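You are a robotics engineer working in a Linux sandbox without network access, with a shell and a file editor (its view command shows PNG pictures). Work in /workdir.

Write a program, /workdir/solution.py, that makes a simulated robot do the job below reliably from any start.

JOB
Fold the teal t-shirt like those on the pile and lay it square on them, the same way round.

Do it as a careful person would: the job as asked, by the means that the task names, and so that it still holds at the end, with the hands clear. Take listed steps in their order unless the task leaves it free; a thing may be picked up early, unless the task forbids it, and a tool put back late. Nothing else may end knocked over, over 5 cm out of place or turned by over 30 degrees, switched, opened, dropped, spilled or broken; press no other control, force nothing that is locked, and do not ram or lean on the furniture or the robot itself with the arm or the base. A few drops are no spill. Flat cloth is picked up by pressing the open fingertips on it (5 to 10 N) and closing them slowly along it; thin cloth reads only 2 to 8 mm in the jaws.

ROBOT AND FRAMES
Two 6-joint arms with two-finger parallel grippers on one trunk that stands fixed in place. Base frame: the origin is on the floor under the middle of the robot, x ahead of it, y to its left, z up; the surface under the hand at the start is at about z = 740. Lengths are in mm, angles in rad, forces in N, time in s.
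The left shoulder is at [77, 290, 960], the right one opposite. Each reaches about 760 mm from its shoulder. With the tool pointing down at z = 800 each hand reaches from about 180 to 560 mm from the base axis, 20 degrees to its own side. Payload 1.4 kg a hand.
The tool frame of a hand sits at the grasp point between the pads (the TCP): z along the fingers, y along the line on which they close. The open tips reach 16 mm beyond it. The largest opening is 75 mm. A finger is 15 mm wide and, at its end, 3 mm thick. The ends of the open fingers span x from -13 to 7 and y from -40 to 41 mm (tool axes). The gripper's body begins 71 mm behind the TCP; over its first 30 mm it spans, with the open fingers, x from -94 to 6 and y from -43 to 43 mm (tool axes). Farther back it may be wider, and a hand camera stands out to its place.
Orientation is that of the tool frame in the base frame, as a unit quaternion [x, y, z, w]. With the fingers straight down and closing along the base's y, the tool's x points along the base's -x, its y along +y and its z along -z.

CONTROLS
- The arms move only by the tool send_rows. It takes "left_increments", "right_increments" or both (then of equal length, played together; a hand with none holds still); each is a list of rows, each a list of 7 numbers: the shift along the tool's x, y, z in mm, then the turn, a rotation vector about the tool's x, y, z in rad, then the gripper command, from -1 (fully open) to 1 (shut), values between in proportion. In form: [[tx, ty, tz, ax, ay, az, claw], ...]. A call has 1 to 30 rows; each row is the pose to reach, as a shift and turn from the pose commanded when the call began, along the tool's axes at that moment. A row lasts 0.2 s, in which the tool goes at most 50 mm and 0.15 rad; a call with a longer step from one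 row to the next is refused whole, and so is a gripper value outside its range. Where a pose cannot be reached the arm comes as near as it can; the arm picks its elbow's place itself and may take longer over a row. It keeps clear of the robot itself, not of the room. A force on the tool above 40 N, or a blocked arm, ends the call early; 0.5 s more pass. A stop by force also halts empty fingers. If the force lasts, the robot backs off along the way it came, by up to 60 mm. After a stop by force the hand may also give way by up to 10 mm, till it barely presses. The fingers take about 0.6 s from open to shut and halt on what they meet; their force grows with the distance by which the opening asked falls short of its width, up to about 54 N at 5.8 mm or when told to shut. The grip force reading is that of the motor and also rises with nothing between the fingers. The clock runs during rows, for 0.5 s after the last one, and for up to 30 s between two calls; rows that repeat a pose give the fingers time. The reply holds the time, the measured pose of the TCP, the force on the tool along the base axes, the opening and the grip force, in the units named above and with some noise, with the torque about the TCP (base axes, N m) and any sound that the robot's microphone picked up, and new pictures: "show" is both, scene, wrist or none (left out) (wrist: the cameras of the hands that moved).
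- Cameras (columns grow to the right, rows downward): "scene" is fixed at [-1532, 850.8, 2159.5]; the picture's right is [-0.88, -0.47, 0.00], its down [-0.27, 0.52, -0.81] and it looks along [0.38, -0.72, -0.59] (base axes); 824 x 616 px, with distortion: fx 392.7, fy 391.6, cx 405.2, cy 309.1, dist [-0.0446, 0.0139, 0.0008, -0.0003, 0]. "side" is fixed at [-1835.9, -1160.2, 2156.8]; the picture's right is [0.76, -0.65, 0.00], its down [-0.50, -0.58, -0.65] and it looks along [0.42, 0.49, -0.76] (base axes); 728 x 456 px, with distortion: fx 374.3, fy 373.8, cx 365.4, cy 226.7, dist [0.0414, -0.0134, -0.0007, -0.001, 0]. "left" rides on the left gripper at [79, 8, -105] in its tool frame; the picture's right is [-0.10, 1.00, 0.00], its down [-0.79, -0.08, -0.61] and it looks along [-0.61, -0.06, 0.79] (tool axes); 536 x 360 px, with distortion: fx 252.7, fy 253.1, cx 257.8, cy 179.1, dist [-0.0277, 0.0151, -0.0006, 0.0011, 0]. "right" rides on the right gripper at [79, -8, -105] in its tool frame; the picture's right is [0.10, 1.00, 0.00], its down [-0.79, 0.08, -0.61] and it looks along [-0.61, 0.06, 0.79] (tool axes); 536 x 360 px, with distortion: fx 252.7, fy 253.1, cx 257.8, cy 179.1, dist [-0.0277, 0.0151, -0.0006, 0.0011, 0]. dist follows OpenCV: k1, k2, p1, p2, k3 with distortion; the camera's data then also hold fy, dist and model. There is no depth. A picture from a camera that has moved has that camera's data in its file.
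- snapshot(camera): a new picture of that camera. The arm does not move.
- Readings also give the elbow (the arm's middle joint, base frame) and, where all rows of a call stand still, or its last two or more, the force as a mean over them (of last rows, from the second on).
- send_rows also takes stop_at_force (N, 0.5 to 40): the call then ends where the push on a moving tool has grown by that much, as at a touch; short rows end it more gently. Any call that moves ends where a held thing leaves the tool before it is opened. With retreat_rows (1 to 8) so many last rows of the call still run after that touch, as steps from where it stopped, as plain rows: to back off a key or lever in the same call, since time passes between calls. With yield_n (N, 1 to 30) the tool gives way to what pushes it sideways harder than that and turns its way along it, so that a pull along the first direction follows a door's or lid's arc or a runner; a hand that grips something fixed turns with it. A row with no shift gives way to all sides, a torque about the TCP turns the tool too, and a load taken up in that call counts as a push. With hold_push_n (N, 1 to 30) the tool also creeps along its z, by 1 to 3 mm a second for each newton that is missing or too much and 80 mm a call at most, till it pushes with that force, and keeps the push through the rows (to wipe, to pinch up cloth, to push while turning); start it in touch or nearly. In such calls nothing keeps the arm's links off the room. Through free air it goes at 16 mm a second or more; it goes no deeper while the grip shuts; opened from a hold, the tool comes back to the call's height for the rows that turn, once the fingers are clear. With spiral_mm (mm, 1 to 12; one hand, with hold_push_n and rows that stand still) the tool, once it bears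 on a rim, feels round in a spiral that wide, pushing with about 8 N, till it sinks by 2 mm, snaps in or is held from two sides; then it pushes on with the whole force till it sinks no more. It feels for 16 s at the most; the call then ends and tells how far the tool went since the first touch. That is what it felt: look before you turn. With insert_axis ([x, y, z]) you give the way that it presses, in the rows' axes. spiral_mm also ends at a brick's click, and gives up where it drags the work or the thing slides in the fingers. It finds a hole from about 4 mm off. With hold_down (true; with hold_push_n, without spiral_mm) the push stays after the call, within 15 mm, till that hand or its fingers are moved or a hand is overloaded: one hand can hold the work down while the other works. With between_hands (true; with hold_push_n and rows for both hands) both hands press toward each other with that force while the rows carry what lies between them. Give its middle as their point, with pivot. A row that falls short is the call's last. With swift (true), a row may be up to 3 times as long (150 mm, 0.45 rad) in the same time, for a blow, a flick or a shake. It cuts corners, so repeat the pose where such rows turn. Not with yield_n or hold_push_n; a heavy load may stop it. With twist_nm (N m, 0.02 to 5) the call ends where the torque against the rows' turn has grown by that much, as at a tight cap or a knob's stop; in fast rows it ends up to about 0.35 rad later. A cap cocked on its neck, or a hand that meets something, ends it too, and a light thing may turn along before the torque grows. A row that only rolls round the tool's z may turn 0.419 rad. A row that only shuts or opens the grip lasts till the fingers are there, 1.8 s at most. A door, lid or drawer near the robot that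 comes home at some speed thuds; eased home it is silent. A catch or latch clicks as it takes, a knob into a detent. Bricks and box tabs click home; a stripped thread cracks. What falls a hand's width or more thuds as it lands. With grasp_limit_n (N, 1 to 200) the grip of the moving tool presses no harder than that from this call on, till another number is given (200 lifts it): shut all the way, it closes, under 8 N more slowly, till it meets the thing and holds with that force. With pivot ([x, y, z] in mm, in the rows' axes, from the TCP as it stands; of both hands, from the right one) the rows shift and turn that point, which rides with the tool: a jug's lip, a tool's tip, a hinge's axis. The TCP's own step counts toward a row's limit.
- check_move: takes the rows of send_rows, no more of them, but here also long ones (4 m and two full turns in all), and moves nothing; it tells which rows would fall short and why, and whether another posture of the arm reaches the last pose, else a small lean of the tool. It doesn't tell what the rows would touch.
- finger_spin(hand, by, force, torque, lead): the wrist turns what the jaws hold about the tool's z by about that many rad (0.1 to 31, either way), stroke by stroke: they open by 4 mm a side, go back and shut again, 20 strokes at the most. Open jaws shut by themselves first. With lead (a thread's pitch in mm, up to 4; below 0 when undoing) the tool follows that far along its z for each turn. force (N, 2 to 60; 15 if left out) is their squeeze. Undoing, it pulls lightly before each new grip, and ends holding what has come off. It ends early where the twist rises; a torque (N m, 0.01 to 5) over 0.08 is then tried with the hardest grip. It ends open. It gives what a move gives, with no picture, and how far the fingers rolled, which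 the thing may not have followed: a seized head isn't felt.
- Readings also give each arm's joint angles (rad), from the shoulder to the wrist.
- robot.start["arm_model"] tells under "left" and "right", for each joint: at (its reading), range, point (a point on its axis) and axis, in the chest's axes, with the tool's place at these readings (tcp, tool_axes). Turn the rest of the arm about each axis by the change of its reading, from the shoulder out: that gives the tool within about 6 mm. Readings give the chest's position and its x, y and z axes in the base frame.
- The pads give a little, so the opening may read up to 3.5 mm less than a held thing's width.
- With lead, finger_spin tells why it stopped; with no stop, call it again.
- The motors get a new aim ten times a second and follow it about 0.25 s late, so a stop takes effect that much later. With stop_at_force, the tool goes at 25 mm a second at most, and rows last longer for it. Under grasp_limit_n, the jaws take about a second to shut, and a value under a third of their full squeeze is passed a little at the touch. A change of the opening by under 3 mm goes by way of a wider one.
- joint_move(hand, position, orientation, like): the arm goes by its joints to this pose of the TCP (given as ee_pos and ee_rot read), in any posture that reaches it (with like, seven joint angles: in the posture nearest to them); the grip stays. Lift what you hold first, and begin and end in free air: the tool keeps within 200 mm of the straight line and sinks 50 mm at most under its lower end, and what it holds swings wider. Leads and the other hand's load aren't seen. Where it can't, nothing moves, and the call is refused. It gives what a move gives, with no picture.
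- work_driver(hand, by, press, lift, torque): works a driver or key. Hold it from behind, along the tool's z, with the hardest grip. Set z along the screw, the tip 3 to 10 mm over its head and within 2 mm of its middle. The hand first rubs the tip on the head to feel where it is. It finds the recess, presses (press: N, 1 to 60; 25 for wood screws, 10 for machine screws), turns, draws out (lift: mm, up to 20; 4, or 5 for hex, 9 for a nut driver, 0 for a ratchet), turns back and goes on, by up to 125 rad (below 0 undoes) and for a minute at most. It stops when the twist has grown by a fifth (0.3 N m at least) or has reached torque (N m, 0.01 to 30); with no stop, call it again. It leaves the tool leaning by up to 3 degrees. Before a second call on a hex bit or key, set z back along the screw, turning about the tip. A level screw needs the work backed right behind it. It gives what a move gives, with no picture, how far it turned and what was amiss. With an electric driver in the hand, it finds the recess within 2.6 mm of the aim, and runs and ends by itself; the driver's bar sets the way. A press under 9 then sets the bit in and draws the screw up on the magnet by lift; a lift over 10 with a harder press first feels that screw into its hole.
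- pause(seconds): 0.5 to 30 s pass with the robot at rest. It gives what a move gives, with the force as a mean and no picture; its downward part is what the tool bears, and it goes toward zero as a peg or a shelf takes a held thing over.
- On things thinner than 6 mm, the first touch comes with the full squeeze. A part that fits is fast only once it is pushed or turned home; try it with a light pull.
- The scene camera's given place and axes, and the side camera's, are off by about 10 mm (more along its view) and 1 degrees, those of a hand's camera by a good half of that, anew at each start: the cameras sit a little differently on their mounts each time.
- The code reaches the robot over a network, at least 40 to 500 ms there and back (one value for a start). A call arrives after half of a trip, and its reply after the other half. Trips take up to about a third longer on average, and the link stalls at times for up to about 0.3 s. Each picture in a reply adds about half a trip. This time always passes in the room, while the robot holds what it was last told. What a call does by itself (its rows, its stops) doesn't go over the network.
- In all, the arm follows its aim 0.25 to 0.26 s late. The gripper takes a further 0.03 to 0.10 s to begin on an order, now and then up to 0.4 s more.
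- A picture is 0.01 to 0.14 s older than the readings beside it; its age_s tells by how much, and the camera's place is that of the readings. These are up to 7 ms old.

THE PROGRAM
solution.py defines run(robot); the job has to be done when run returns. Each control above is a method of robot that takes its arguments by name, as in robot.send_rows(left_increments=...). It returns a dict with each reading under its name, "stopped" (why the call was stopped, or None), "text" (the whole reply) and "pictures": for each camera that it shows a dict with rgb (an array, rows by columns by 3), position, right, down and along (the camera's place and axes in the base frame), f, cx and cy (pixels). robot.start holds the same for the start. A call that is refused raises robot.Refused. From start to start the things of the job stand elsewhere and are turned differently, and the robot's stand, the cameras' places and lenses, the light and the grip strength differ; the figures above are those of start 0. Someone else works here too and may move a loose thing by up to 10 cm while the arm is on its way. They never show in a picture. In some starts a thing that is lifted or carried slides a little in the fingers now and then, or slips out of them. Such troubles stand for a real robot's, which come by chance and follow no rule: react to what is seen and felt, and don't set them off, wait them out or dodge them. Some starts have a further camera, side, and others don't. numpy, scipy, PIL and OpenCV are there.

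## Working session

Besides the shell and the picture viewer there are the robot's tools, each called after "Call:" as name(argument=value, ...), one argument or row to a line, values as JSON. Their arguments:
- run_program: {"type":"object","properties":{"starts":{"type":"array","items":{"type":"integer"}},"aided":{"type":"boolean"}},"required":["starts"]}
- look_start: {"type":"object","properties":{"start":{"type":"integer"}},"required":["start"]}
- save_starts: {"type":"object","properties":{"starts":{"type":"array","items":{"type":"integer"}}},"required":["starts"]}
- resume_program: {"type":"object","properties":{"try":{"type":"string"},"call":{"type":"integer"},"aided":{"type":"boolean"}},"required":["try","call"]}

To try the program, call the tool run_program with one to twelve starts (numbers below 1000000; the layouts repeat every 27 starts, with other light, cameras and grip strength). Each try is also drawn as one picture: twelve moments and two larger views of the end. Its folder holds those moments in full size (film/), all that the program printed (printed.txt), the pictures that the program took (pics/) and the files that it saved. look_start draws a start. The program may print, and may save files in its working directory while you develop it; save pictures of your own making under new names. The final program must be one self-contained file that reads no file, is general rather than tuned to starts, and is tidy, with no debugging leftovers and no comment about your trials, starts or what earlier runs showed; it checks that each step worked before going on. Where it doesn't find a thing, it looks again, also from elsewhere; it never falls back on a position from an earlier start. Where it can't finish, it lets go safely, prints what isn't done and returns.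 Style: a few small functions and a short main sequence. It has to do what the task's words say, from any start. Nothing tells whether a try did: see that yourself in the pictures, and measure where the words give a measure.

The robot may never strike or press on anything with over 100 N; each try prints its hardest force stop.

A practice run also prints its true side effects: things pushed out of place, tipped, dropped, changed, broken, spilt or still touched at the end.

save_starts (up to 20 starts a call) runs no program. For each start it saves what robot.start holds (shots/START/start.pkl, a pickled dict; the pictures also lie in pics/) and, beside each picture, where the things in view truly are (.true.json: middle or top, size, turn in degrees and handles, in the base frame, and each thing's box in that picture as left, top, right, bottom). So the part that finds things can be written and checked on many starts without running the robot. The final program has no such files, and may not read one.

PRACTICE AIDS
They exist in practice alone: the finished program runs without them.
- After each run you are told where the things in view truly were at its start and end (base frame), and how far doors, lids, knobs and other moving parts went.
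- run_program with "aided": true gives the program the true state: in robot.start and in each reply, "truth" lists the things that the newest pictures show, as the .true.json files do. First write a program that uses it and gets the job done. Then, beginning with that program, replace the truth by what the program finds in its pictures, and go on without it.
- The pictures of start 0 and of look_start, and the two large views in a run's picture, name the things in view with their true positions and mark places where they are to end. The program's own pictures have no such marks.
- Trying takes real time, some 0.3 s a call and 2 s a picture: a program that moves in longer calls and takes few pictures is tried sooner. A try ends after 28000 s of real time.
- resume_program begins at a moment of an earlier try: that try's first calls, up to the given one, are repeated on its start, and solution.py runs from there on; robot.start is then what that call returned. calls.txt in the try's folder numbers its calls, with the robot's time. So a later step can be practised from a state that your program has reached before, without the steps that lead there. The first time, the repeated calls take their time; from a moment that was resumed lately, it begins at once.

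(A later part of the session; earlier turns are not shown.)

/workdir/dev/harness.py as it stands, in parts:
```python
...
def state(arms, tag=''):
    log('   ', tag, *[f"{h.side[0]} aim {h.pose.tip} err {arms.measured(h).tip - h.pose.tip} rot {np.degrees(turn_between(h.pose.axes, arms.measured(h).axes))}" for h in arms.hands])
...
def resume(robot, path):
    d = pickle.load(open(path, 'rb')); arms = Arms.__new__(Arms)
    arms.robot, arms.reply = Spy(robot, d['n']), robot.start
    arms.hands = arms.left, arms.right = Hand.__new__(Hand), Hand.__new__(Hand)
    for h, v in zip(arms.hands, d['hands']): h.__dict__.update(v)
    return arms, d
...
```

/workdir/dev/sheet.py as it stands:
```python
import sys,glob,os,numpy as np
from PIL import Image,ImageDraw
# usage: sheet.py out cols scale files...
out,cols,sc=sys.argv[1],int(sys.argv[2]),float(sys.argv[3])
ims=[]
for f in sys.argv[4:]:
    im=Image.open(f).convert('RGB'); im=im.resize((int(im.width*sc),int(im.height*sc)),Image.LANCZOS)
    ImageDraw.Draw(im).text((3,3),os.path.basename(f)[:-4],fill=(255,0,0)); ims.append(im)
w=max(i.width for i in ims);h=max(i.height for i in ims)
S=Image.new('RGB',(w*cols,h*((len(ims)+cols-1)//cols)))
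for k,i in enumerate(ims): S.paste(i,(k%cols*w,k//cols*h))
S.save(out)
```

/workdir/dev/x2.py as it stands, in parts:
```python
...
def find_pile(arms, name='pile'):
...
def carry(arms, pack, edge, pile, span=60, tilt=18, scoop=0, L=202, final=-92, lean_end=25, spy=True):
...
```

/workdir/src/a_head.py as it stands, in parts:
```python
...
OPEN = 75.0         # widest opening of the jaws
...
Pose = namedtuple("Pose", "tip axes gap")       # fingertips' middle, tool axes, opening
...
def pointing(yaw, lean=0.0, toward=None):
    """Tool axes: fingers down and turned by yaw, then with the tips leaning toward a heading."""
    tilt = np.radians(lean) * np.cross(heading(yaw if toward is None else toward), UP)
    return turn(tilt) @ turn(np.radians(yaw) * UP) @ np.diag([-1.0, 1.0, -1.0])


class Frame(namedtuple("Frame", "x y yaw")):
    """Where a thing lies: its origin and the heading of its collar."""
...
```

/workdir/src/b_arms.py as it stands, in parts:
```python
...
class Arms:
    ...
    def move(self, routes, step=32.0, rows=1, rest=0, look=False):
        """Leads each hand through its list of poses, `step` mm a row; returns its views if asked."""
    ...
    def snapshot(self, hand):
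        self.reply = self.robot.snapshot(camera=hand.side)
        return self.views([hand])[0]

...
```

```bash
cd /workdir; cat dev/harness.py dev/x2.py dev/m1.py dev/m2.py dev/mk.sh dev/brief.sh
```

```text
import pickle, time, os
np.set_printoptions(precision=1, suppress=True, linewidth=200)
def log(*a):
    with open('log.txt', 'a') as f: print(*a, file=f)
class Spy:
    def __init__(s, robot, n=0): s.r, s.n, s.start, s.last = robot, n, robot.start, robot.start
    def __getattr__(s, k):
        def f(**kw):
            t = time.time(); r = getattr(s.r, k)(**kw); s.n += 1
            if 'clock' in r: s.last = r
            extra = [l for l in r['text'].split('\n') if not l.startswith(('left_', 'right_', 'chest', 'clock')) and 'joints allow' not in l]
            log(f"[{s.n}] {k} t={r.get('clock')} real {time.time()-t:.0f}", *[f"{h[0]}:{r[h+'_ee_pos']} F{r[h+'_wrist_force']} w{r[h+'_gripper_width']}" for h in ('left', 'right') if h + '_increments' in kw and 'clock' in r], *extra)
            return r
        return f
def state(arms, tag=''):
    log('   ', tag, *[f"{h.side[0]} aim {h.pose.tip} err {arms.measured(h).tip - h.pose.tip} rot {np.degrees(turn_between(h.pose.axes, arms.measured(h).axes))}" for h in arms.hands])
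def truth(arms):
    for t in arms.robot.last.get('truth', []):
        if t['name'] == 'teal t-shirt': log('    truth', {k: v for k, v in t.items() if k not in ('box', 'name')})
def mark(arms, name, **kw):
    pickle.dump(dict(hands=[h.__dict__ for h in arms.hands], n=arms.robot.n, **{k: tuple(v) if isinstance(v, Frame) else v for k, v in kw.items()}), open(f'mark_{name}.pkl', 'wb'))
    log('MARK', name, 'call', arms.robot.n)
def resume(robot, path):
    d = pickle.load(open(path, 'rb')); arms = Arms.__new__(Arms)
    arms.robot, arms.reply = Spy(robot, d['n']), robot.start
    arms.hands = arms.left, arms.right = Hand.__new__(Hand), Hand.__new__(Hand)
    for h, v in zip(arms.hands, d['hands']): h.__dict__.update(v)
    return arms, d
NSHOT = [0]
def keep(views, name):
    for v in views:
        NSHOT[0] += 1
        pickle.dump((tuple(v.hand.camera(v)), v.picture['rgb'], v.hand.side), open(f'v{NSHOT[0]:02d}_{name}_{v.hand.side[0]}.pkl', 'wb'))
        cv2.imwrite(f'v{NSHOT[0]:02d}_{name}_{v.hand.side[0]}.png', v.picture['rgb'][..., ::-1])
    return views
def which(robot):
    """development only: tells the practice starts of one layout apart"""
    import glob
    key = int(robot.start['pictures']['left']['rgb'][::7, ::7].astype(int).sum()); best = []
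    for f in glob.glob('/workdir/shots/*/start.pkl'):
        a = pickle.load(open(f, 'rb'))['pictures']['left']['rgb']
        best.append((np.abs(a.astype(int) - robot.start['pictures']['left']['rgb']).mean(), int(f.split('/')[-2])))
    log('start is', min(best)); return min(best)[1]

def run(robot):
    import traceback
    try: main(robot)
    except Exception: log(traceback.format_exc()[-900:])
def bones(hand, joints):
    tcp, axes, p, _ = hand.forward(joints)
    chain = [p[1], p[2], p[3], p[4], p[5], tcp - 85 * axes[:, 2] - 45 * axes[:, 0], tcp]
    pts = [a + t * (b - a) for a, b in zip(chain, chain[1:]) for t in np.linspace(0, 1, 12)]
    return np.array(pts)
def apart(L, jl, R, jr):
    d = np.linalg.norm(bones(L, jl)[:, None] - bones(R, jr), axis=2); i, j = np.unravel_index(d.argmin(), d.shape)
    return round(d.min()), round(i / 12, 1), round(j / 12, 1)
import re
def check(arms, paths):
    rows = {}
    for hand, path in paths.items():
        tcp, axes = hand.sent
        rows[hand.side + "_increments"] = [[*(axes.T @ (p.tip - TIP * p.axes[:, 2] - tcp)).tolist(), *(axes.T @ turn_between(axes, p.axes)).tolist(), float(1 - 2 * p.gap / OPEN)] for p in path]
    t = arms.robot.check_move(**rows)['text']
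    m = re.findall(r'(\w+) hand would fall short: row ([\d, ]+)\(row \d+: ([^;)]*)', t)
    return ' '.join(f"{a[0]}:{b.split(',')[0].strip()}-{b.split(',')[-1].strip()}:{c[-9:]}" for a, b, c in m) or 'ok'
def tilted(yaw, ahead=0.0, leftward=0.0):
    """tips lean ahead / leftward of the heading yaw by these degrees"""
    return pointing(yaw, np.hypot(ahead, leftward), yaw + np.degrees(np.arctan2(leftward, ahead)))
def within_reach(hand, tip, axes, gap, hinge=None):
    way = (tip - hand.points[0]) * [1, 1, 0]
    if hinge is None: hinge = np.cross(way / np.linalg.norm(way), UP)
    for lean in np.radians(np.arange(0, 66, 3)):
        pose = Pose(np.array(tip, float), turn(lean * hinge) @ axes, gap)
        joints, miss = hand.solve(pose, hand.zero, 0.1)
        if miss < 1 and joints[2] > 0.55: return pose
    raise Trouble('out of reach')
def raised(pose, by, gap=None):
    return Pose(pose.tip + by * UP, pose.axes, pose.gap if gap is None else gap)
def survey(arms):
    views = []
    for x, y, yaw, lean in ((330, 150, 0, 0), (390, 240, 45, 0), (420, 270, 90, 10)):
        views += arms.move({h: [Pose(np.array([x, h.sign * y + 40, 935.]), pointing(-h.sign * yaw, lean), OPEN)] for h in arms.hands}, rest=2, look=True)
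    shirt, miss = calibrate(arms.hands, views, guess_shirt(views))
    log('shirt', np.array(shirt), miss)
    return shirt
def overview(arms, name, shirt, u=220):
    v = arms.move({h: [within_reach(h, shirt.at(u - h.sign * 40, h.sign * 175, 190), pointing(shirt.yaw - h.sign * 90, 0), OPEN)] for h in arms.hands}, rest=2, look=True)
    truth(arms)
    return keep(v, name)
def edge_points(views, frame, height):
    out = []
    for v in views:
        cam = v.hand.camera(v)
        out += [on_level(cam, rays(cam, p), height) for p in cloth_edges(v.picture['rgb'])]
    p = frame.local(np.vstack(out))
    return p[(np.abs(p[:, 1]) < 290) & (p[:, 0] > -60) & (p[:, 0] < 520)]
def refit(views, shirt, side):
    p = edge_points(views, shirt, 3); p = thinned(p[p[:, 1] * side > 70], 200)
    w = np.array([shirt.at(*q) for q in p])
    for sc in (20, 3):
        f = least_squares(lambda x: outside(Frame(*x).local(w), SHIRT), shirt, loss='cauchy', f_scale=sc); shirt = Frame(*f.x)
    log('refit', np.array(shirt), np.percentile(np.abs(f.fun), [50, 90, 100]))
    return shirt
def profile(views, shirt, height=8):
    for v in views:
        s = v.hand.sign; p = edge_points([v], shirt, height); p = p[(p[:, 1] * s > 30) & (p[:, 1] * s < 190)]
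        log('    edge', v.hand.side, np.array([np.max(s * p[np.abs(p[:, 0] - u) < 10, 1], initial=0) for u in range(15, 440, 35)]).round())
def tolerant(arms, routes, **kw):
    try: return arms.move(routes, **kw)
    except Trouble as t:
        log('    tolerated', t); return arms.move({h: r[-1:] for h, r in routes.items()}, **kw)


SPAN, MARGIN, BITE = 45.0, 9.0, 11.0
def clearance(arms):
    log('    apart', apart(arms.left, arms.left.joints, arms.right, arms.right.joints))
def pinch(arms, spots, name, span=SPAN):
    """spots: hand -> (pose at the middle of the open fingers on the table, inward direction)"""
    arms.move({h: [raised(p, 45), raised(p, 22)] for h, (p, _) in spots.items()}); clearance(arms)
    keep(arms.move({h: [raised(p, -BITE)] for h, (p, _) in spots.items()}, step=12, rest=1, look=True), name + 'press'); state(arms, 'press')
    keep(tolerant(arms, {h: [Pose(p.tip + way * span / 2 - BITE * UP, p.axes, 0)] for h, (p, way) in spots.items()}, rows=6, rest=1, look=True), name + 'pinch'); state(arms, 'pinch')

def fold_side(arms, shirt, goal, near, line=(92, 92), name='a', side=36, cuff_u=325):
    far = arms.left if near is arms.right else arms.right
    s = near.sign
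    u = {near: cuff_u, far: 28}; edge = {near: 243 + (cuff_u - 325) * 0.443, far: 166}; line = {near: line[1], far: line[0]}
    mid = {h: edge[h] + MARGIN - SPAN / 2 for h in u}; held = {h: edge[h] - 30 for h in u}
    u[far] += max(0, 208 - shirt.at(u[far], s * 150)[0])
    def at(h, f, v, z, g, lean=-6):
        back = np.interp(f.at(u[h], s * v)[0], [205, 255], [-16, -9]) if h is far else 0
        return within_reach(h, f.at(u[h], s * v, z), tilted(f.yaw, back, s * lean), g)
    inward = -s * heading(shirt.yaw + 90)
    hem = at(far, shirt, mid[far], 0, SPAN)
    arms.move({near: [Pose(np.array([430, s * 400, 920.]), pointing(0), SPAN)], far: [Pose(np.array([310, -s * 60, 810.]), hem.axes, SPAN)]})
    pinch(arms, {far: (hem, inward)}, name + 'hem')
    arms.move({far: [raised(far.pose, 20), at(far, shirt, held[far] - 8, 14, 0, side)]})
    cuff = at(near, shirt, mid[near], 0, SPAN)
    arms.move({near: [raised(cuff, 150)]})
    pinch(arms, {near: (cuff, inward)}, name + 'cuff')
    def arc(h, f, a):
        r = held[h] - line[h]
        return at(h, f, line[h] + r * np.cos(a), 8 + 0.8 * r * np.sin(a) + 10 * a / np.pi, 0, side if h is far else 0)
    arms.move({h: [arc(h, shirt, 0.2)] + [arc(h, Frame(*(shirt + t * (np.array(goal) - shirt))), 0.45) for t in (0.3, 1)] for h in u}, step=20); state(arms, 'dragged'); clearance(arms)
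    keep(arms.move({h: [arc(h, goal, a) for a in np.radians([50, 70, 90, 110, 125, 140, 155, 170, 180])] for h in u}, step=25, look=True), name + 'over'); state(arms, 'over'); clearance(arms)
    arms.move({h: [raised(h.pose, 3, 24)] for h in u}, rows=3)
    arms.move({near: [raised(near.pose, 45), Pose(goal.at(290, s * 150, 150), pointing(0, 15), OPEN)],
               far: [Pose(far.pose.tip - 50 * far.pose.axes[:, 2], far.pose.axes, 24), Pose(np.array([320, -s * 170, 860.]), pointing(0), OPEN)]})

def strip_outline(width, start=0):
    return mirrored([(start, width / 2), (425, width / 2), (435, 70), (448, 52.5), (437, 30), (432, 0)])
def fit_strip(views, shirt, start=0, height=7):
    p = edge_points(views, shirt, height); p = thinned(p[np.abs(p[:, 1]) < 150], 300)
    w = np.array([shirt.at(*q) for q in p]); x = [*shirt, 189, start]
    for sc in (20, 3):
        f = least_squares(lambda x: outside(Frame(*x[:3]).local(w), strip_outline(*x[3:])), x, loss='cauchy', f_scale=sc); x = f.x
    log('strip', x, np.percentile(np.abs(f.fun), [50, 90, 100]))
    return Frame(*x[:3]), x[3], x[4]

def fold_half(arms, strip, hem, v=62, tilt=8, land=418, span=SPAN):
    def at(h, u, z, g, tilt=0):
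        axes = tilted(strip.yaw, tilt, -h.sign * 28) @ turn([0, 0, np.radians(h.sign * 90)])
        return within_reach(h, strip.at(u, h.sign * v, z), axes, g)
    spots = {h: (at(h, hem - MARGIN + span / 2, 0, span, tilt), heading(strip.yaw)) for h in arms.hands}
    arms.move({h: [Pose(p.tip + [60, h.sign * 20, 90], p.axes, span)] for h, (p, _) in spots.items()})
    pinch(arms, spots, 'half', span)
    first, last = hem + span - 15, land - span + 15
    def arc(h, a):
        r = (last - first) / 2
        return at(h, first + r - r * np.cos(a), 10 + 0.75 * r * np.sin(a) + 24 * a / np.pi, 0)
    keep(arms.move({h: [arc(h, a) for a in np.radians([5, 20, 40, 60, 80, 100])] for h in spots}, step=28, look=True), 'halfup'); state(arms, 'up')
    keep(arms.move({h: [arc(h, a) for a in np.radians([120, 140, 160, 170, 180])] for h in spots}, step=25, look=True), 'halfover'); state(arms, 'over')
    arms.move({h: [raised(h.pose, 3, 24)] for h in spots}, rows=3)
    arms.move({h: [Pose(h.pose.tip + 12 * heading(strip.yaw) + 45 * UP, h.pose.axes, 24)] for h in spots})
def look_at_pile(arms, centre):
    R = arms.right
    keep(arms.move({R: [within_reach(R, np.array([380, -480, 990.]), pointing(90), OPEN)]}, rest=2, look=True), 'pile')
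    keep(arms.move({R: [within_reach(R, np.array([centre[0], centre[1] + 40, 990.]), pointing(90, -12), OPEN)]}, rest=2, look=True), 'pile')
    keep(arms.move({R: [within_reach(R, np.array([centre[0] - 10, centre[1], 990.]), pointing(0, 0), OPEN)]}, rest=2, look=True), 'pile')

def fit_outline(points, outline, frame, scales=(20, 3)):
    for sc in scales:
        f = least_squares(lambda x: outside(Frame(*x).local(points), outline), frame, loss='cauchy', f_scale=sc); frame = Frame(*f.x)
    return frame, f.fun
def find_pile(arms, name='pile'):
    R = arms.right; pose = within_reach(R, np.array([380, -480, 990.]), pointing(90), OPEN); pile = None
    for k in range(2):
        v = keep(arms.move({R: [pose]}, rest=2, look=True), name)[0]; cam = R.camera(v)
        near = (380, -400) if pile is None else pile[:2]
        p = on_level(cam, edge_sights(v, lambda p: np.linalg.norm(p.mean(0)[:2] - near) < 200, 48, 150), 48)
        mid = (p.min(0) + p.max(0)) / 2
        pile, miss = min((fit_outline(p, FOLDED, Frame(*mid[:2], yaw)) for yaw in range(0, 360, 45)), key=lambda f: np.log1p((f[1] / 3) ** 2).sum())
        pile = pile._replace(yaw=(pile.yaw + 180) % 360 - 180)
        log('pile', np.array(pile), np.percentile(np.abs(miss), [50, 90, 100]))
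        pose = over_pile(R, pile)
    return pile
def over_pile(R, pile):
    return within_reach(R, pile.at(-5, 28, 225), pointing(pile.yaw + 90, -20), OPEN)
def watch(arms, name):
    keep([arms.snapshot(arms.left)], name)
def carry(arms, pack, edge, pile, span=60, tilt=18, scoop=0, L=202, final=-92, lean_end=25, spy=True):
    R = arms.right
    def at(u, z, g, lean): return within_reach(R, pack.at(u, 0, z), tilted(pack.yaw, lean) @ turn([0, 0, -np.pi / 2]), g, heading(pack.yaw - 90))
    c, s = np.cos(np.radians(tilt)), np.sin(np.radians(tilt))
    def by_outer(u, z, g): return at(u + g / 2 * c, z + g / 2 * s, g, tilt)
    arms.move({R: [raised(by_outer(edge - 10, 0, span), 130), by_outer(edge - 10, 45, span), by_outer(edge - 10, 22, span)]})
    keep(arms.move({R: [by_outer(edge - 10, -6, span)]}, step=12, rest=1, look=True), 'cpress'); state(arms, 'press')
    if scoop: keep(arms.move({R: [by_outer(edge + scoop, -4, span)]}, step=8, rest=1, look=True), 'scoop'); state(arms, 'scoop')
    keep(tolerant(arms, {R: [by_outer(edge + (scoop or 20), -5, 0)]}, rows=7, rest=1, look=True), 'cpinch'); state(arms, 'pinch')
    keep(arms.move({R: [at(edge + 25, 25, 0, tilt), at(edge + 45, 100, 0, tilt), at(edge + 60, 170, 0, tilt), at(edge + 40, L + 35, 0, tilt)]}, look=True), 'lifted')
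    if spy: watch(arms, 'lifted')
    def on_pile(a, H, lean, g=0):
        return within_reach(R, pile.at(a, 0, 62 + H), tilted(pile.yaw, lean) @ turn([0, 0, np.pi / 2]), g, heading(pile.yaw - 90))
    first = on_pile(150, L + 12, 0); a = R.pose.tip
    route = [within_reach(R, a + (first.tip - a) * [t, t, 0] + (first.tip - a) * UP * min(1, 3 * t) + [-60 * np.sin(np.pi * t), 0, 0], pointing(pack.yaw + 90 + t * (pile.yaw - pack.yaw - 180)), 0) for t in (.2, .4, .6, .8)]
    keep(arms.move({R: route + [first]}, look=True), 'above'); state(arms, 'above')
    if spy: watch(arms, 'above')
    arms.move({R: [on_pile(110, L - 20, 0), on_pile(60, L - 55, 0), on_pile(0, L - 110, 10)]}, step=20)
    if spy: watch(arms, 'mid')
    keep(arms.move({R: [on_pile(-50, L - 160, lean_end), on_pile(final + 17, 22, lean_end), on_pile(final, 15, lean_end)]}, step=20, look=True), 'down'); state(arms, 'down')
    if spy: watch(arms, 'down')
    arms.move({R: [on_pile(final - 6, 17, lean_end, 30), on_pile(final - 25, 50, lean_end, 36), on_pile(final - 25, 110, 0, 36)]}, step=12)
    if spy: watch(arms, 'off')
    keep(arms.move({R: [over_pile(R, pile)]}, rest=2, look=True), 'end'); truth(arms)
def main(robot):
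    k = which(robot)
    arms = Arms(Spy(robot))
    shirt = survey(arms); truth(arms)
    look_at_pile(arms, {0: (410, -393), 3: (469, -346), 19: (294, -314), 24: (452, -328), 18: (326, -399), 13: (365, -415)}[k % 27])
    goal = Frame(225, -25, 0)
    fold_side(arms, shirt, goal, arms.right)
    v = overview(arms, 'fold1', goal); shirt = refit(v, goal, 1); profile(v, shirt)
    mark(arms, 'fold1', shirt=shirt)
    fold_side(arms, shirt, shirt, arms.left, name='b')
    v = overview(arms, 'fold2', shirt); profile(v, shirt); strip, width, hem = fit_strip(v, shirt)
    mark(arms, 'fold2', strip=strip, hem=hem)
    fold_half(arms, strip, hem, **{27: dict(span=60), 54: dict(tilt=0)}.get(k, {}))
    v = overview(arms, 'fold3', strip, 300); profile(v, strip, 14); strip, width, hem = fit_strip(v, strip, 220, 14)
    mark(arms, 'fold3', strip=strip, edge=hem)
def main(robot):
    arms, d = resume(robot, '/workdir/runs/015_start54/mark_fold3.pkl')
    arms.move({arms.left: [Pose(np.array([430, 220, 880.]), pointing(-90, 35), OPEN)]})
    pile = find_pile(arms)
    carry(arms, Frame(197.7, -15.2, 1.1), 223, pile)
#!/bin/bash
cd /workdir; cat src/a_head.py src/b_arms.py src/c_see.py dev/harness.py "$@" > solution.py; python3 -m py_compile solution.py; date
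#!/bin/bash
for d in "$@"; do echo "== $d"; grep -E "^shirt|edge |refit|^strip|reach|^<run|Error|toler|leant|stopped|^!" $d/log.txt | sed -E 's/F\[[^]]*\]//g; s/approached as far as the arm can//' | cut -c1-260; done
```

```bash
cd /workdir; python3 dev/sheet.py dev/s.png 3 1 runs/016_start54/v0*.png runs/016_start54/pics/070_left.png; grep -n "stop" runs/015_start54/log.txt | head -3 | cut -c1-400
```

```text
(no output)
```

View /workdir/dev/s.png

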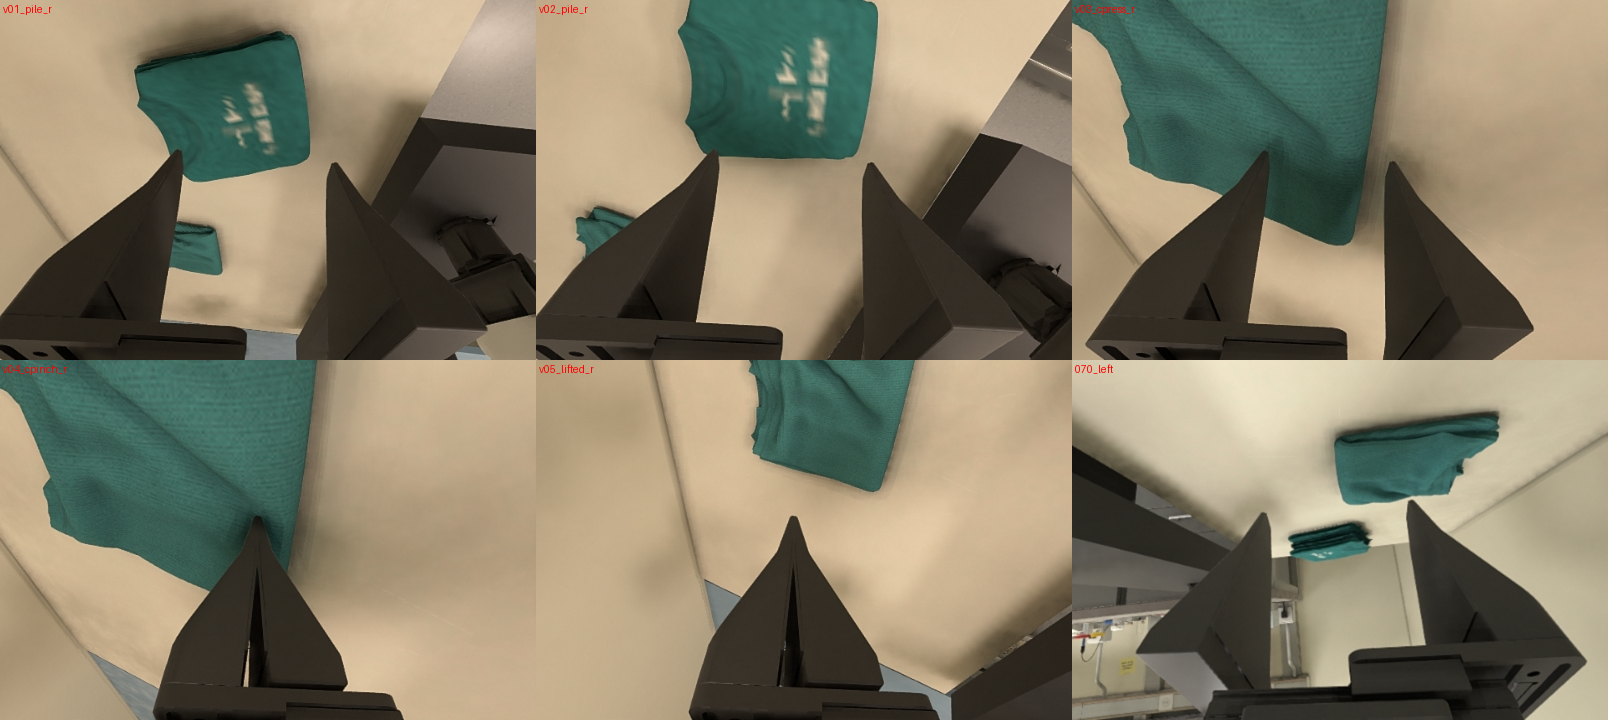

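```bash
cd /workdir; paste runs/015_start54/calls.txt runs/016_start54/calls.txt; cat runs/016_start54/printed.txt | head -30; cut -c1-330 runs/015_start54/log.txt | tail -48
```

```text
1 2.0 s send_rows	1 2.0 s send_rows
2 5.3 s send_rows	2 5.3 s send_rows
3 8.6 s send_rows	3 8.1 s send_rows
4 18.0 s send_rows	4 17.5 s send_rows
5 20.5 s send_rows	5 19.7 s send_rows
6 25.1 s send_rows	6 24.2 s send_rows
7 29.6 s send_rows	7 28.3 s send_rows
8 31.9 s send_rows	8 30.6 s send_rows
9 33.5 s send_rows	9 32.1 s send_rows
10 36.0 s send_rows	10 34.6 s send_rows
11 38.8 s send_rows	11 37.4 s send_rows
12 41.0 s send_rows	12 39.5 s send_rows
13 43.0 s send_rows	13 41.4 s send_rows
14 44.7 s send_rows	14 43.1 s send_rows
15 47.2 s send_rows	15 45.2 s send_rows
16 50.1 s send_rows	16 48.0 s send_rows
17 55.1 s send_rows	17 52.9 s send_rows
18 57.2 s send_rows	18 54.9 s send_rows
19 60.2 s send_rows	19 57.7 s send_rows
20 64.7 s send_rows	20 62.1 s send_rows
21 69.9 s send_rows	21 66.8 s send_rows
22 72.4 s send_rows	22 69.3 s send_rows
23 74.1 s send_rows	23 70.8 s send_rows
24 76.6 s send_rows	24 73.9 s send_rows
25 79.3 s send_rows	25 76.6 s send_rows
26 81.8 s send_rows	26 78.9 s send_rows
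27 83.7 s send_rows	27 80.8 s send_rows
28 85.4 s send_rows	28 82.5 s send_rows
29 87.9 s send_rows	29 84.7 s send_rows
30 90.0 s send_rows	30 86.8 s send_rows
31 94.7 s send_rows	31 91.8 s send_rows
32 96.6 s send_rows	32 93.1 s send_rows
33 99.4 s send_rows	33 95.9 s send_rows
34 103.8 s send_rows	34 100.4 s send_rows
35 106.9 s send_rows	35 103.0 s send_rows
36 108.6 s send_rows	36 104.8 s send_rows
37 110.4 s send_rows	37 106.5 s send_rows
38 113.6 s send_rows	38 107.7 s send_rows
39 118.1 s send_rows	39 112.1 s send_rows
40 121.9 s send_rows	40 115.2 s send_rows
41 124.4 s send_rows	41 117.6 s send_rows
42 125.8 s send_rows	42 119.2 s send_rows
43 128.6 s send_rows	43 121.8 s send_rows
	44 124.4 s send_rows
	45 127.9 s send_rows
	46 130.9 s send_rows
	47 135.8 s send_rows
	48 137.6 s send_rows
	49 140.2 s send_rows
	50 143.6 s send_rows
	51 144.2 s snapshot
[21] send_rows t=69.9 real 4 l:[434.2, 409.4, 937.6] F[-3.3, -2.1, -1.3] w45.4 r:[324.8, -52.4, 818.4] F[3.0, 1.6, 0.2] w45.0
[22] send_rows t=72.4 real 2 r:[244.9, 149.3, 776.9] F[-0.3, 0.2, 1.2] w45.0
    apart (240, np.float64(0.5), np.float64(1.9))
[23] send_rows t=74.1 real 9 r:[245.0, 151.6, 759.9] F[0.3, -2.3, 6.7] w45.0
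    press l aim [430. 400. 920.] err [-1.7  3.9  2.2] rot [0.1 0.4 0.6] r aim [235.5 139.3 729. ] err [-2.9  1.  15.4] rot [0.3 0.  0.1]
[24] send_rows t=76.6 real 31 r:[246.7, 139.4, 762.1] F[2.4, 3.9, 6.0] w2.9
    pinch l aim [430. 400. 920.] err [-1.2  4.   1.8] rot [0.1 0.4 0.6] r aim [236.1 116.8 729. ] err [-2.8 10.9 17.3] rot [ 2.7  0.6 -0.2]
[25] send_rows t=79.3 real 36 r:[246.1, 108.5, 768.3] F[1.5, 0.5, 1.4] w2.9
[26] send_rows t=81.8 real 28 l:[539.1, 229.7, 907.5] F[-3.4, 0.2, -2.0] w45.4
[27] send_rows t=83.7 real 22 l:[531.7, 231.1, 775.0] F[-0.9, -0.3, 1.0] w45.4
    apart (263, np.float64(1.2), np.float64(2.9))
[28] send_rows t=85.4 real 22 l:[537.1, 230.6, 759.0] F[-1.5, 0.3, 6.9] w45.4
    press l aim [530.3 224.2 729. ] err [ 0.2 -1.3 14.9] rot [-0.1 -0.2 -0.4] r aim [236.1 114.8 754. ] err [-3.  -4.  -0.4] rot [-0.3  0.9 -0.1]
[29] send_rows t=87.9 real 34 l:[540.1, 214.5, 758.0] F[-4.8, 1.6, 3.2] w1.8
    pinch l aim [530.9 201.7 729. ] err [ 3.   5.4 14.6] rot [ 0.  -0.6  0.5] r aim [236.1 114.8 754. ] err [-3.  -4.  -0.4] rot [-0.3  0.9 -0.1]
[30] send_rows t=90.0 real 38 l:[539.5, 201.5, 807.5] F[-0.2, 1.0, 0.4] w1.8 r:[249.6, 115.5, 773.7] F[1.6, 1.3, -1.7] w2.9
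    dragged l aim [531.  195.7 791.5] err [ 2.9 -0.2  1.2] rot [-0.4 -0.8  0.1] r aim [236.  118.4 764.7] err [-3.5 -6.  -7.5] rot [-0.9  1.3 -0.2]
    apart (224, np.float64(1.2), np.float64(2.9))
[31] send_rows t=94.7 real 80 l:[535.7, -21.3, 768.7] F[-4.8, 3.4, 0.1] w1.8 r:[253.5, 33.3, 771.3] F[0.5, 0.1, 0.9] w2.9
    over l aim [537.2 -34.2 758. ] err [-4.6  5.6 -4.8] rot [0.8 1.1 0.2] r aim [238.3  34.8 758. ] err [-3.2 -3.6 -2.6] rot [-1.   0.  -0.2]
    apart (169, np.float64(1.6), np.float64(2.9))
[32] send_rows t=96.6 real 24 l:[540.2, -27.4, 777.5] F[-2.0, 1.8, 0.1] w23.5 r:[253.4, 33.6, 772.4] F[1.1, 1.4, -2.1] w23.9
[33] send_rows t=99.4 real 14 l:[503.4, 148.0, 905.2] F[4.1, -1.0, 1.2] w74.7 r:[337.0, -161.0, 876.6] F[1.0, -0.8, -1.9] w74.4
[34] send_rows t=103.8 real 5 l:[395.4, 165.2, 945.1] F[2.8, -1.4, 0.5] w74.7 r:[489.3, -178.7, 951.4] F[-4.1, -0.9, -1.0] w74.4
    truth {'centre': [449.0, -8.0, 747.0], 'corners': [[225.0, -106.0, 753.0], [638.0, -100.0, 743.0], [639.0, 91.0, 749.0], [218.0, 72.0, 746.0]], 'top_z': 786.0}
    edge left [92. 92. 94. 94. 96. 97. 98. 98. 97. 96.  0. 89. 62.]
    edge right [ 94.  97.  98. 100. 101. 101. 102. 101. 104.   0. 107. 106.  67.]
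strip [197.7 -15.2   1.1 197.9   9. ] [ 2.4  8.9 12.1]
MARK fold2 call 34
[35] send_rows t=106.9 real 2 l:[283.8, 78.7, 843.9] F[1.5, -1.2, -1.3] w45.0 r:[290.0, -103.9, 846.0] F[0.9, 1.9, -0.8] w44.5
[36] send_rows t=108.6 real 3 l:[220.9, 57.7, 773.0] F[0.9, 0.3, 1.4] w45.0 r:[228.5, -80.1, 776.2] F[0.1, -1.5, 0.3] w44.5
    apart (119, np.float64(5.9), np.float64(5.9))
[37] send_rows t=110.4 real 19 l:[236.5, 37.9, 759.9] F[-3.1, 4.7, 19.8] w44.6 r:[245.2, -61.8, 763.7] F[-4.1, -5.4, 23.0] w44.4
    press l aim [219.   47.3 729. ] err [  8.8 -10.2  14.4] rot [-2.4 -1.9  0.5] r aim [221.5 -76.7 729. ] err [ 8.5  9.3 15.4] rot [ 2.2 -1.6 -0.6]
[38] send_rows t=113.6 real 43 l:[257.5, 34.1, 760.8] F[-3.3, 5.2, 14.5] w7.0 r:[269.1, -58.2, 764.4] F[-5.1, -6.6, 20.6] w4.5
    pinch l aim [241.5  47.7 729. ] err [  6.5 -15.6  16. ] rot [-3.7 -0.4  0. ] r aim [244.  -76.3 729. ] err [ 8.8 13.9 16.5] rot [ 3.1 -0.9 -0.1]
[39] send_rows t=118.1 real 47 l:[453.9, 57.8, 908.4] F[-3.3, 0.8, -1.0] w6.0 r:[461.0, -76.1, 912.3] F[-3.1, -0.9, 0.4] w4.2
    up l aim [440.2  51.7 892.2] err [ 3.4 -1.  -0.4] rot [-0.2 -0.6  0.1] r aim [442.7 -72.3 892.2] err [3.1 0.5 0. ] rot [ 0.2 -1.  -0.3]
[40] send_rows t=121.9 real 47 l:[589.8, 61.4, 789.4] F[1.2, -1.1, 1.0] w6.0 r:[596.4, -73.8, 795.9] F[-3.0, -1.1, 3.7] w4.2
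    over l aim [584.4  54.6 774. ] err [-2.9 -5.4  0. ] rot [-0.9  0.4 -0.6] r aim [586.9 -69.4 774. ] err [-2.3  3.9  3.7] rot [1.3 0.3 0.4]
[41] send_rows t=124.4 real 30 l:[588.1, 64.8, 788.4] F[2.4, -1.1, 0.9] w24.2 r:[596.1, -74.6, 797.8] F[-3.7, -1.8, 0.0] w24.1
[42] send_rows t=125.8 real 12 l:[597.4, 64.4, 826.9] F[0.8, -0.1, -1.4] w24.2 r:[593.8, -78.2, 842.4] F[3.5, 1.5, 0.8] w24.1
[43] send_rows t=128.6 real 12 l:[460.8, 166.2, 943.3] F[3.5, -0.9, 1.9] w75.1 r:[548.5, -183.9, 942.6] F[4.1, 1.3, 0.0] w74.6
    truth {'centre': [533.0, -7.0, 752.0], 'corners': [[442.0, -108.0, 745.0], [637.0, -100.0, 744.0], [639.0, 91.0, 749.0], [436.0, 88.0, 764.0]], 'top_z': 779.0}
    edge left [  0.   0.   0.   0.   0.   0.  95. 103. 103. 103. 102.  98.  93.]
    edge right [  0.   0.   0.   0.   0.   0.  94.  99.   0.   0. 100.   0.  95.]
strip [203.3 -27.4   2.1 221.9 220.1] [ 3.2 11.9 24.8]
MARK fold3 call 43
```

View /workdir/runs/016_start54/film.png

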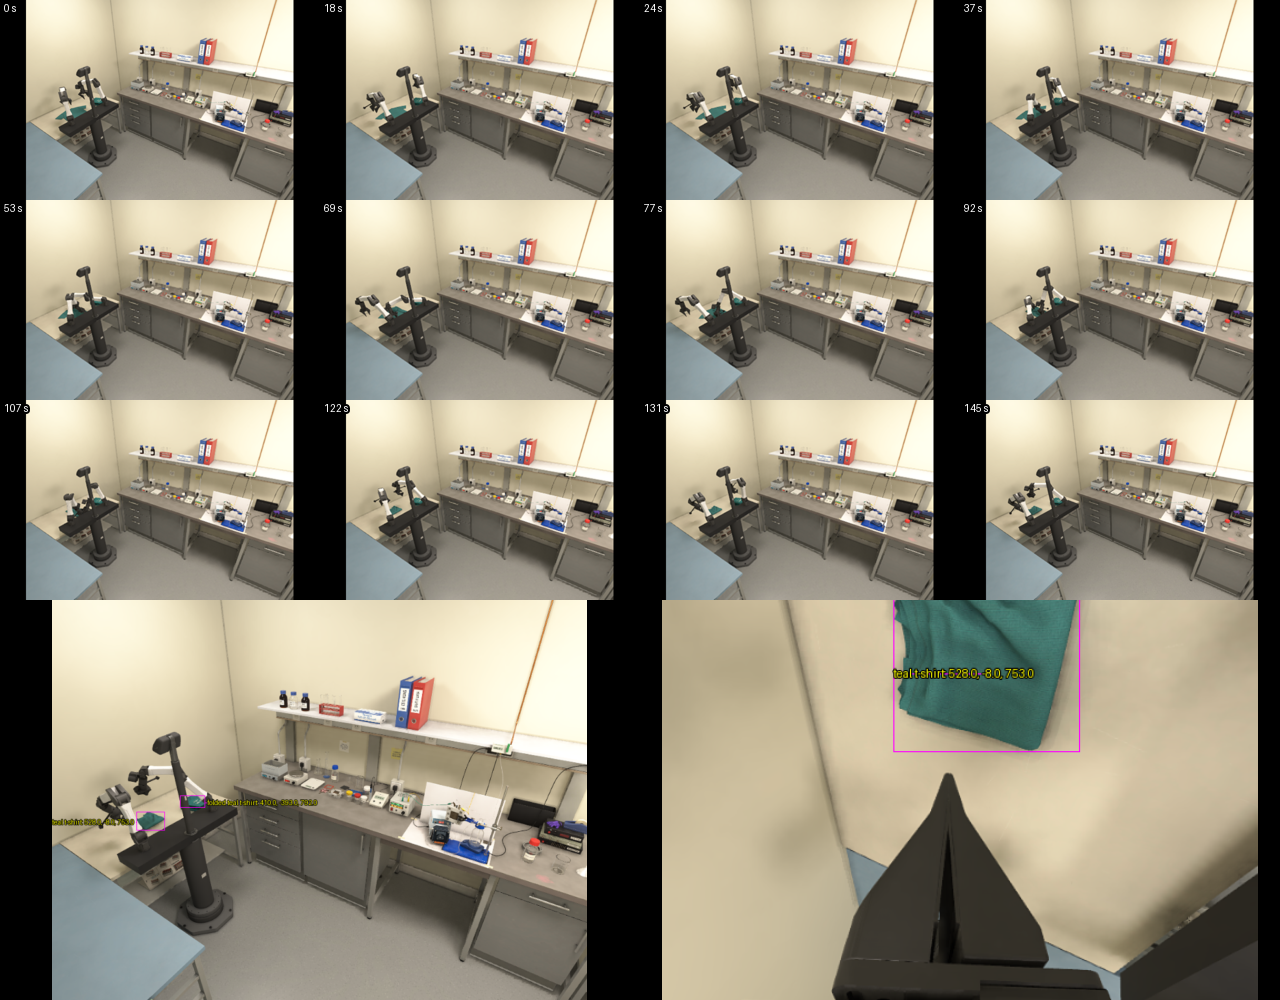

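```bash
cd /workdir; python3 - <<'E'
import re
s=open('src/b_arms.py').read()
s=s.replace('''        self.reply = self.robot.snapshot(camera=hand.side)
''','''        self.reply = {**self.reply, "pictures": self.robot.snapshot(camera=hand.side)["pictures"]}
''')
open('src/b_arms.py','w').write(s)
s=open('dev/harness.py').read()
s=s.replace('''    return arms, d
''','''    for h in arms.hands:
        arms.reply = arms.robot.joint_move(hand=h.side, position=h.sent[0].tolist(), orientation=Rotation.from_matrix(h.sent[1]).as_quat().tolist())
    state(arms, 'resumed')
    return arms, d
''')
open('dev/harness.py','w').write(s)
E
cat > dev/m2.py <<'E'
def main(robot):
    arms, d = resume(robot, '/workdir/runs/015_start54/mark_fold3.pkl')
    arms.move({arms.left: [Pose(np.array([430, 220, 880.]), pointing(-90, 35), OPEN)]}); state(arms)
    pile = find_pile(arms)
    carry(arms, Frame(197.7, -15.2, 1.1), 223, pile)
E
dev/mk.sh dev/x2.py dev/m2.py
```

```text
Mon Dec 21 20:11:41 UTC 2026
```

Call:
resume_program(
  try="runs/015_start54",
  call=43,
  aided=true,
)

```text
start 54: the program ran to its end; ended at 175 s after 20 calls; force stops 0; side effects: none; picture: runs/017_start54/film.png
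truly, at the start (base frame, mm): teal t-shirt middle [437.0, 44.0, 742.0]; folded teal t-shirt middle [410.0, -393.0, 792.0], turned -72.0 degrees; folded teal t-shirt middle [421.0, -392.0, 771.0], turned -71.0 degrees; folded teal t-shirt middle [413.0, -387.0, 750.0], turned -73.0 degrees
truly, at the end (base frame, mm): teal t-shirt middle [388.0, -400.0, 820.0]; folded teal t-shirt middle [410.0, -393.0, 792.0], turned -72.0 degrees; folded teal t-shirt middle [421.0, -392.0, 771.0], turned -71.0 degrees; folded teal t-shirt middle [413.0, -387.0, 750.0], turned -73.0 degrees; flow battery leaflet middle [625.0, 196.0, 543.0], turned -90.0 degrees
```

```bash
cd /workdir; cut -c1-260 runs/017_start54/log.txt; python3 dev/sheet.py dev/s.png 4 0.9 runs/017_start54/v0[3-9]*.png runs/017_start54/v1*.png
```

```text
[44] joint_move t=123.3 real 2 stops so far: 1, the hardest at 40 N
[45] joint_move t=124.6 real 2 stops so far: 1, the hardest at 40 N
    resumed l aim [454.1 165.  930. ] err [-9.8  0.8  3.6] rot [0.1 0.4 0.8] r aim [ 541.1 -183.3  930. ] err [-6.2 -2.4 -0.3] rot [ 0.1  0.4 -0. ]
[46] send_rows t=126.7 real 3 l:[438.4, 236.7, 890.0] F[2.1, 1.5, -0.2] w74.8 stops so far: 1, the hardest at 40 N
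     l aim [430. 220. 880.] err [-3.4  5.4 -6. ] rot [1.8 1.5 0.9] r aim [ 541.1 -183.3  930. ] err [-6.  -3.3  5.6] rot [-0.   0.1 -0. ]
[47] send_rows t=130.3 real 6 r:[390.2, -488.6, 1011.0] F[1.1, 0.0, -1.6] w74.8 stops so far: 1, the hardest at 40 N
pile [ 393.7 -391.3   17.6] [1.2 5.1 9.6]
[48] send_rows t=133.7 real 5 r:[391.4, -359.9, 985.6] F[2.1, -0.7, 1.3] w74.8 stops so far: 1, the hardest at 40 N
pile [ 393.8 -392.6   18.4] [1.1 2.1 3.6]
[49] send_rows t=139.0 real 6 r:[443.5, -3.8, 791.2] F[0.2, -0.5, 1.9] w60.3 stops so far: 1, the hardest at 40 N
[50] send_rows t=140.7 real 25 r:[445.0, -1.5, 769.4] F[-1.4, 0.4, 6.9] w60.3 stops so far: 1, the hardest at 40 N
    press l aim [430. 220. 880.] err [-1.3  1.7 -4.2] rot [0.4 0.4 0.1] r aim [439.2 -10.6 743.3] err [-2.2 -0.5  7.2] rot [-0.5  0.2  0.2]
[51] send_rows t=143.4 real 56 r:[451.6, -0.8, 765.6] F[-2.9, -1.1, 4.8] w3.9 stops so far: 1, the hardest at 40 N
    pinch l aim [430. 220. 880.] err [-1.3  1.7 -4.2] rot [0.4 0.4 0.1] r aim [440.7 -10.5 735. ] err [ 3.5  1.  11.9] rot [ 0.2 -1.2 -0.2]
[52] send_rows t=146.8 real 74 r:[465.9, -1.3, 989.8] F[-0.2, -0.3, -0.5] w3.8 stops so far: 1, the hardest at 40 N
[53] snapshot t=None real 14 taken
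[54] send_rows t=154.7 real 151 r:[540.7, -355.8, 1036.3] F[-4.5, 0.3, -2.1] w3.6 stops so far: 1, the hardest at 40 N
    above l aim [430. 220. 880.] err [-2.4  2.3 -4.7] rot [0.3 0.6 0.2] r aim [ 536.1 -345.3 1016. ] err [-1.6 -2.9 -0.9] rot [-1.6  0.1  1.1]
[55] snapshot t=None real 13 taken
[56] send_rows t=158.9 real 74 r:[399.8, -400.7, 910.5] F[2.3, -0.8, 0.6] w3.5 stops so far: 1, the hardest at 40 N
[57] snapshot t=None real 8 taken
[58] send_rows t=161.8 real 57 r:[311.9, -434.7, 833.5] F[2.4, 0.3, 0.8] w3.5 stops so far: 1, the hardest at 40 N
    down l aim [430. 220. 880.] err [-1.8  2.3 -4.7] rot [0.3 0.4 0.1] r aim [ 306.5 -421.6  817. ] err [-1.   4.4 -2.6] rot [ 0.7  0.5 -0.2]
[59] snapshot t=None real 14 taken
[60] send_rows t=165.5 real 50 r:[301.0, -443.2, 931.6] F[-0.6, 1.6, -0.1] w35.5 stops so far: 1, the hardest at 40 N
[61] snapshot t=None real 3 taken
[62] send_rows t=173.2 real 9 r:[334.3, -420.3, 967.1] F[0.9, 2.3, 0.4] w72.5 stops so far: 1, the hardest at 40 N
[63] send_rows t=174.5 real 3 r:[335.0, -420.1, 969.7] F[-0.4, 2.0, 0.1] w72.5 stops so far: 1, the hardest at 40 N
    truth {'centre': [388.0, -400.0, 820.0], 'corners': [[331.0, -520.0, 828.0], [524.0, -400.0, 804.0], [454.0, -270.0, 804.0], [292.0, -385.0, 841.0]], 'top_z': 875.0}
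```

View /workdir/dev/s.png

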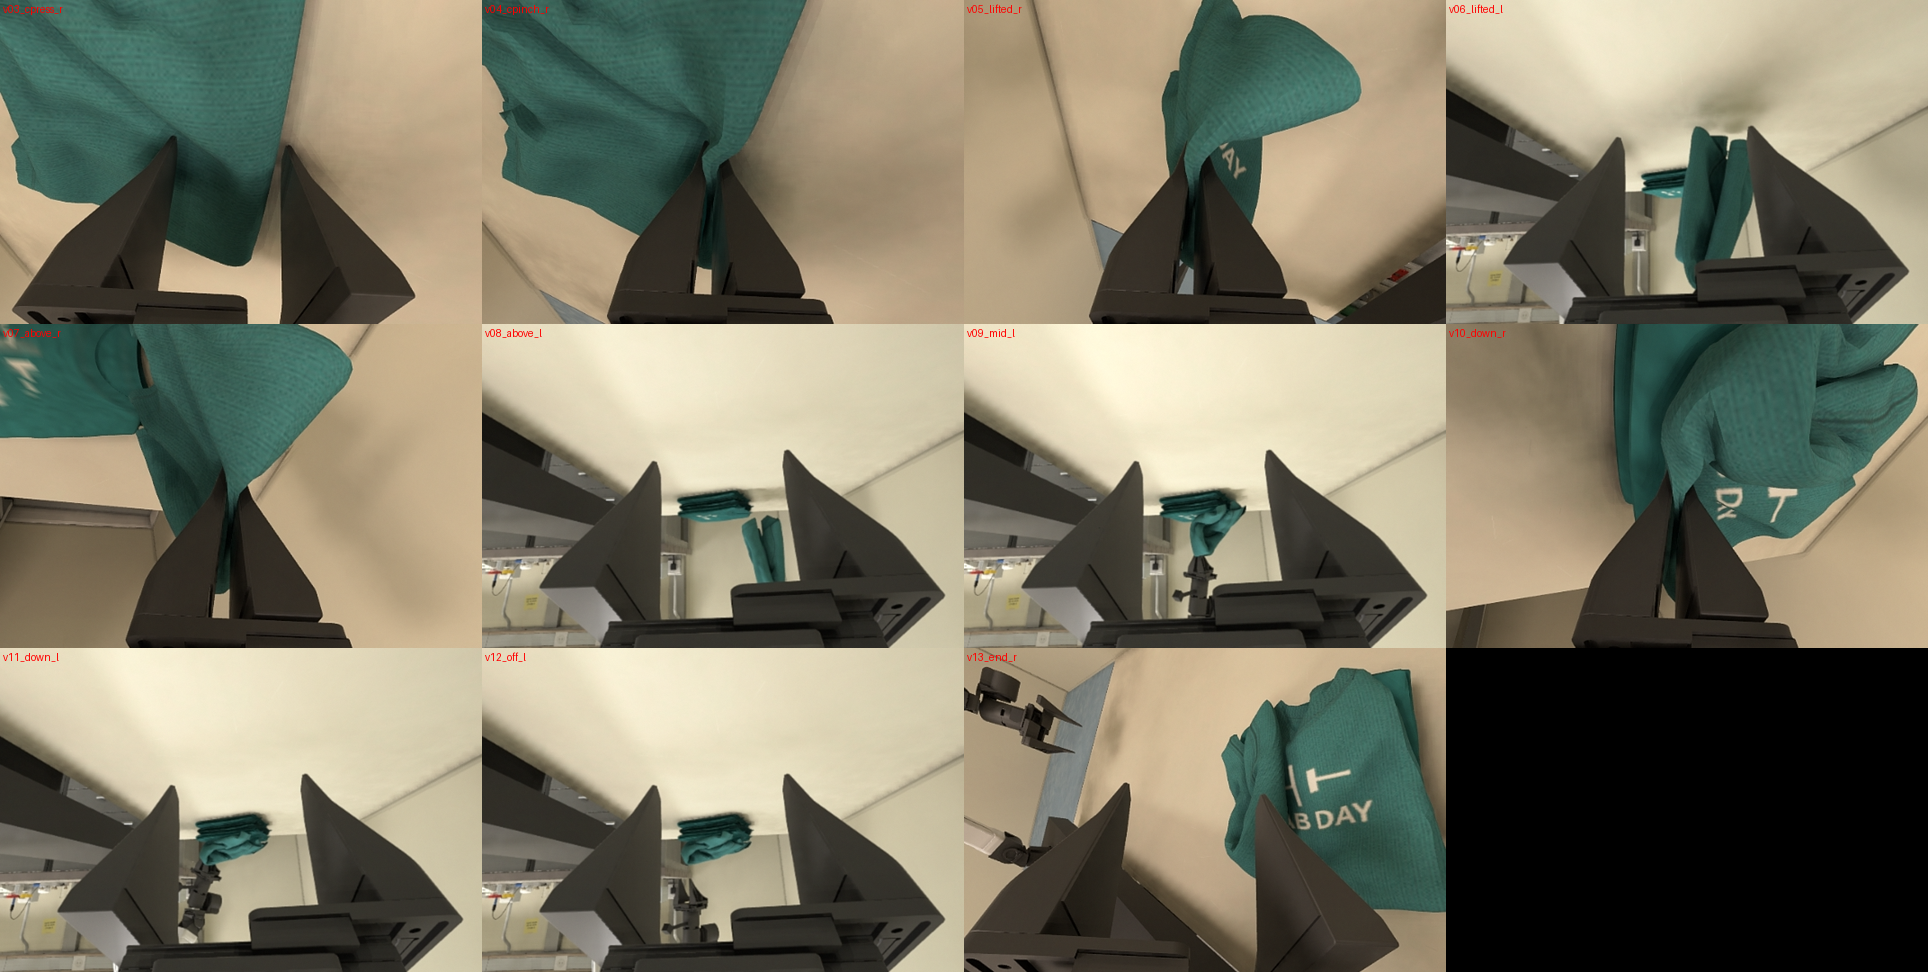

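```bash
cd /workdir; python3 - <<'E'
import cv2, numpy as np, glob
ims=[]
for n,(x,y) in (('v06',(290,220)),('v08',(280,250)),('v09',(260,230)),('v11',(270,230))):
    im=cv2.imread(glob.glob(f'runs/017_start54/{n}*.png')[0])
    c=im[y-95:y+95,x-95:x+95][::-1,::-1]
    ims.append(cv2.resize((255*(c/255.)**0.7).astype(np.uint8),None,fx=2.5,fy=2.5,interpolation=cv2.INTER_CUBIC))
cv2.imwrite('dev/s.png',np.hstack(ims))
E
```

```text
(no output)
```

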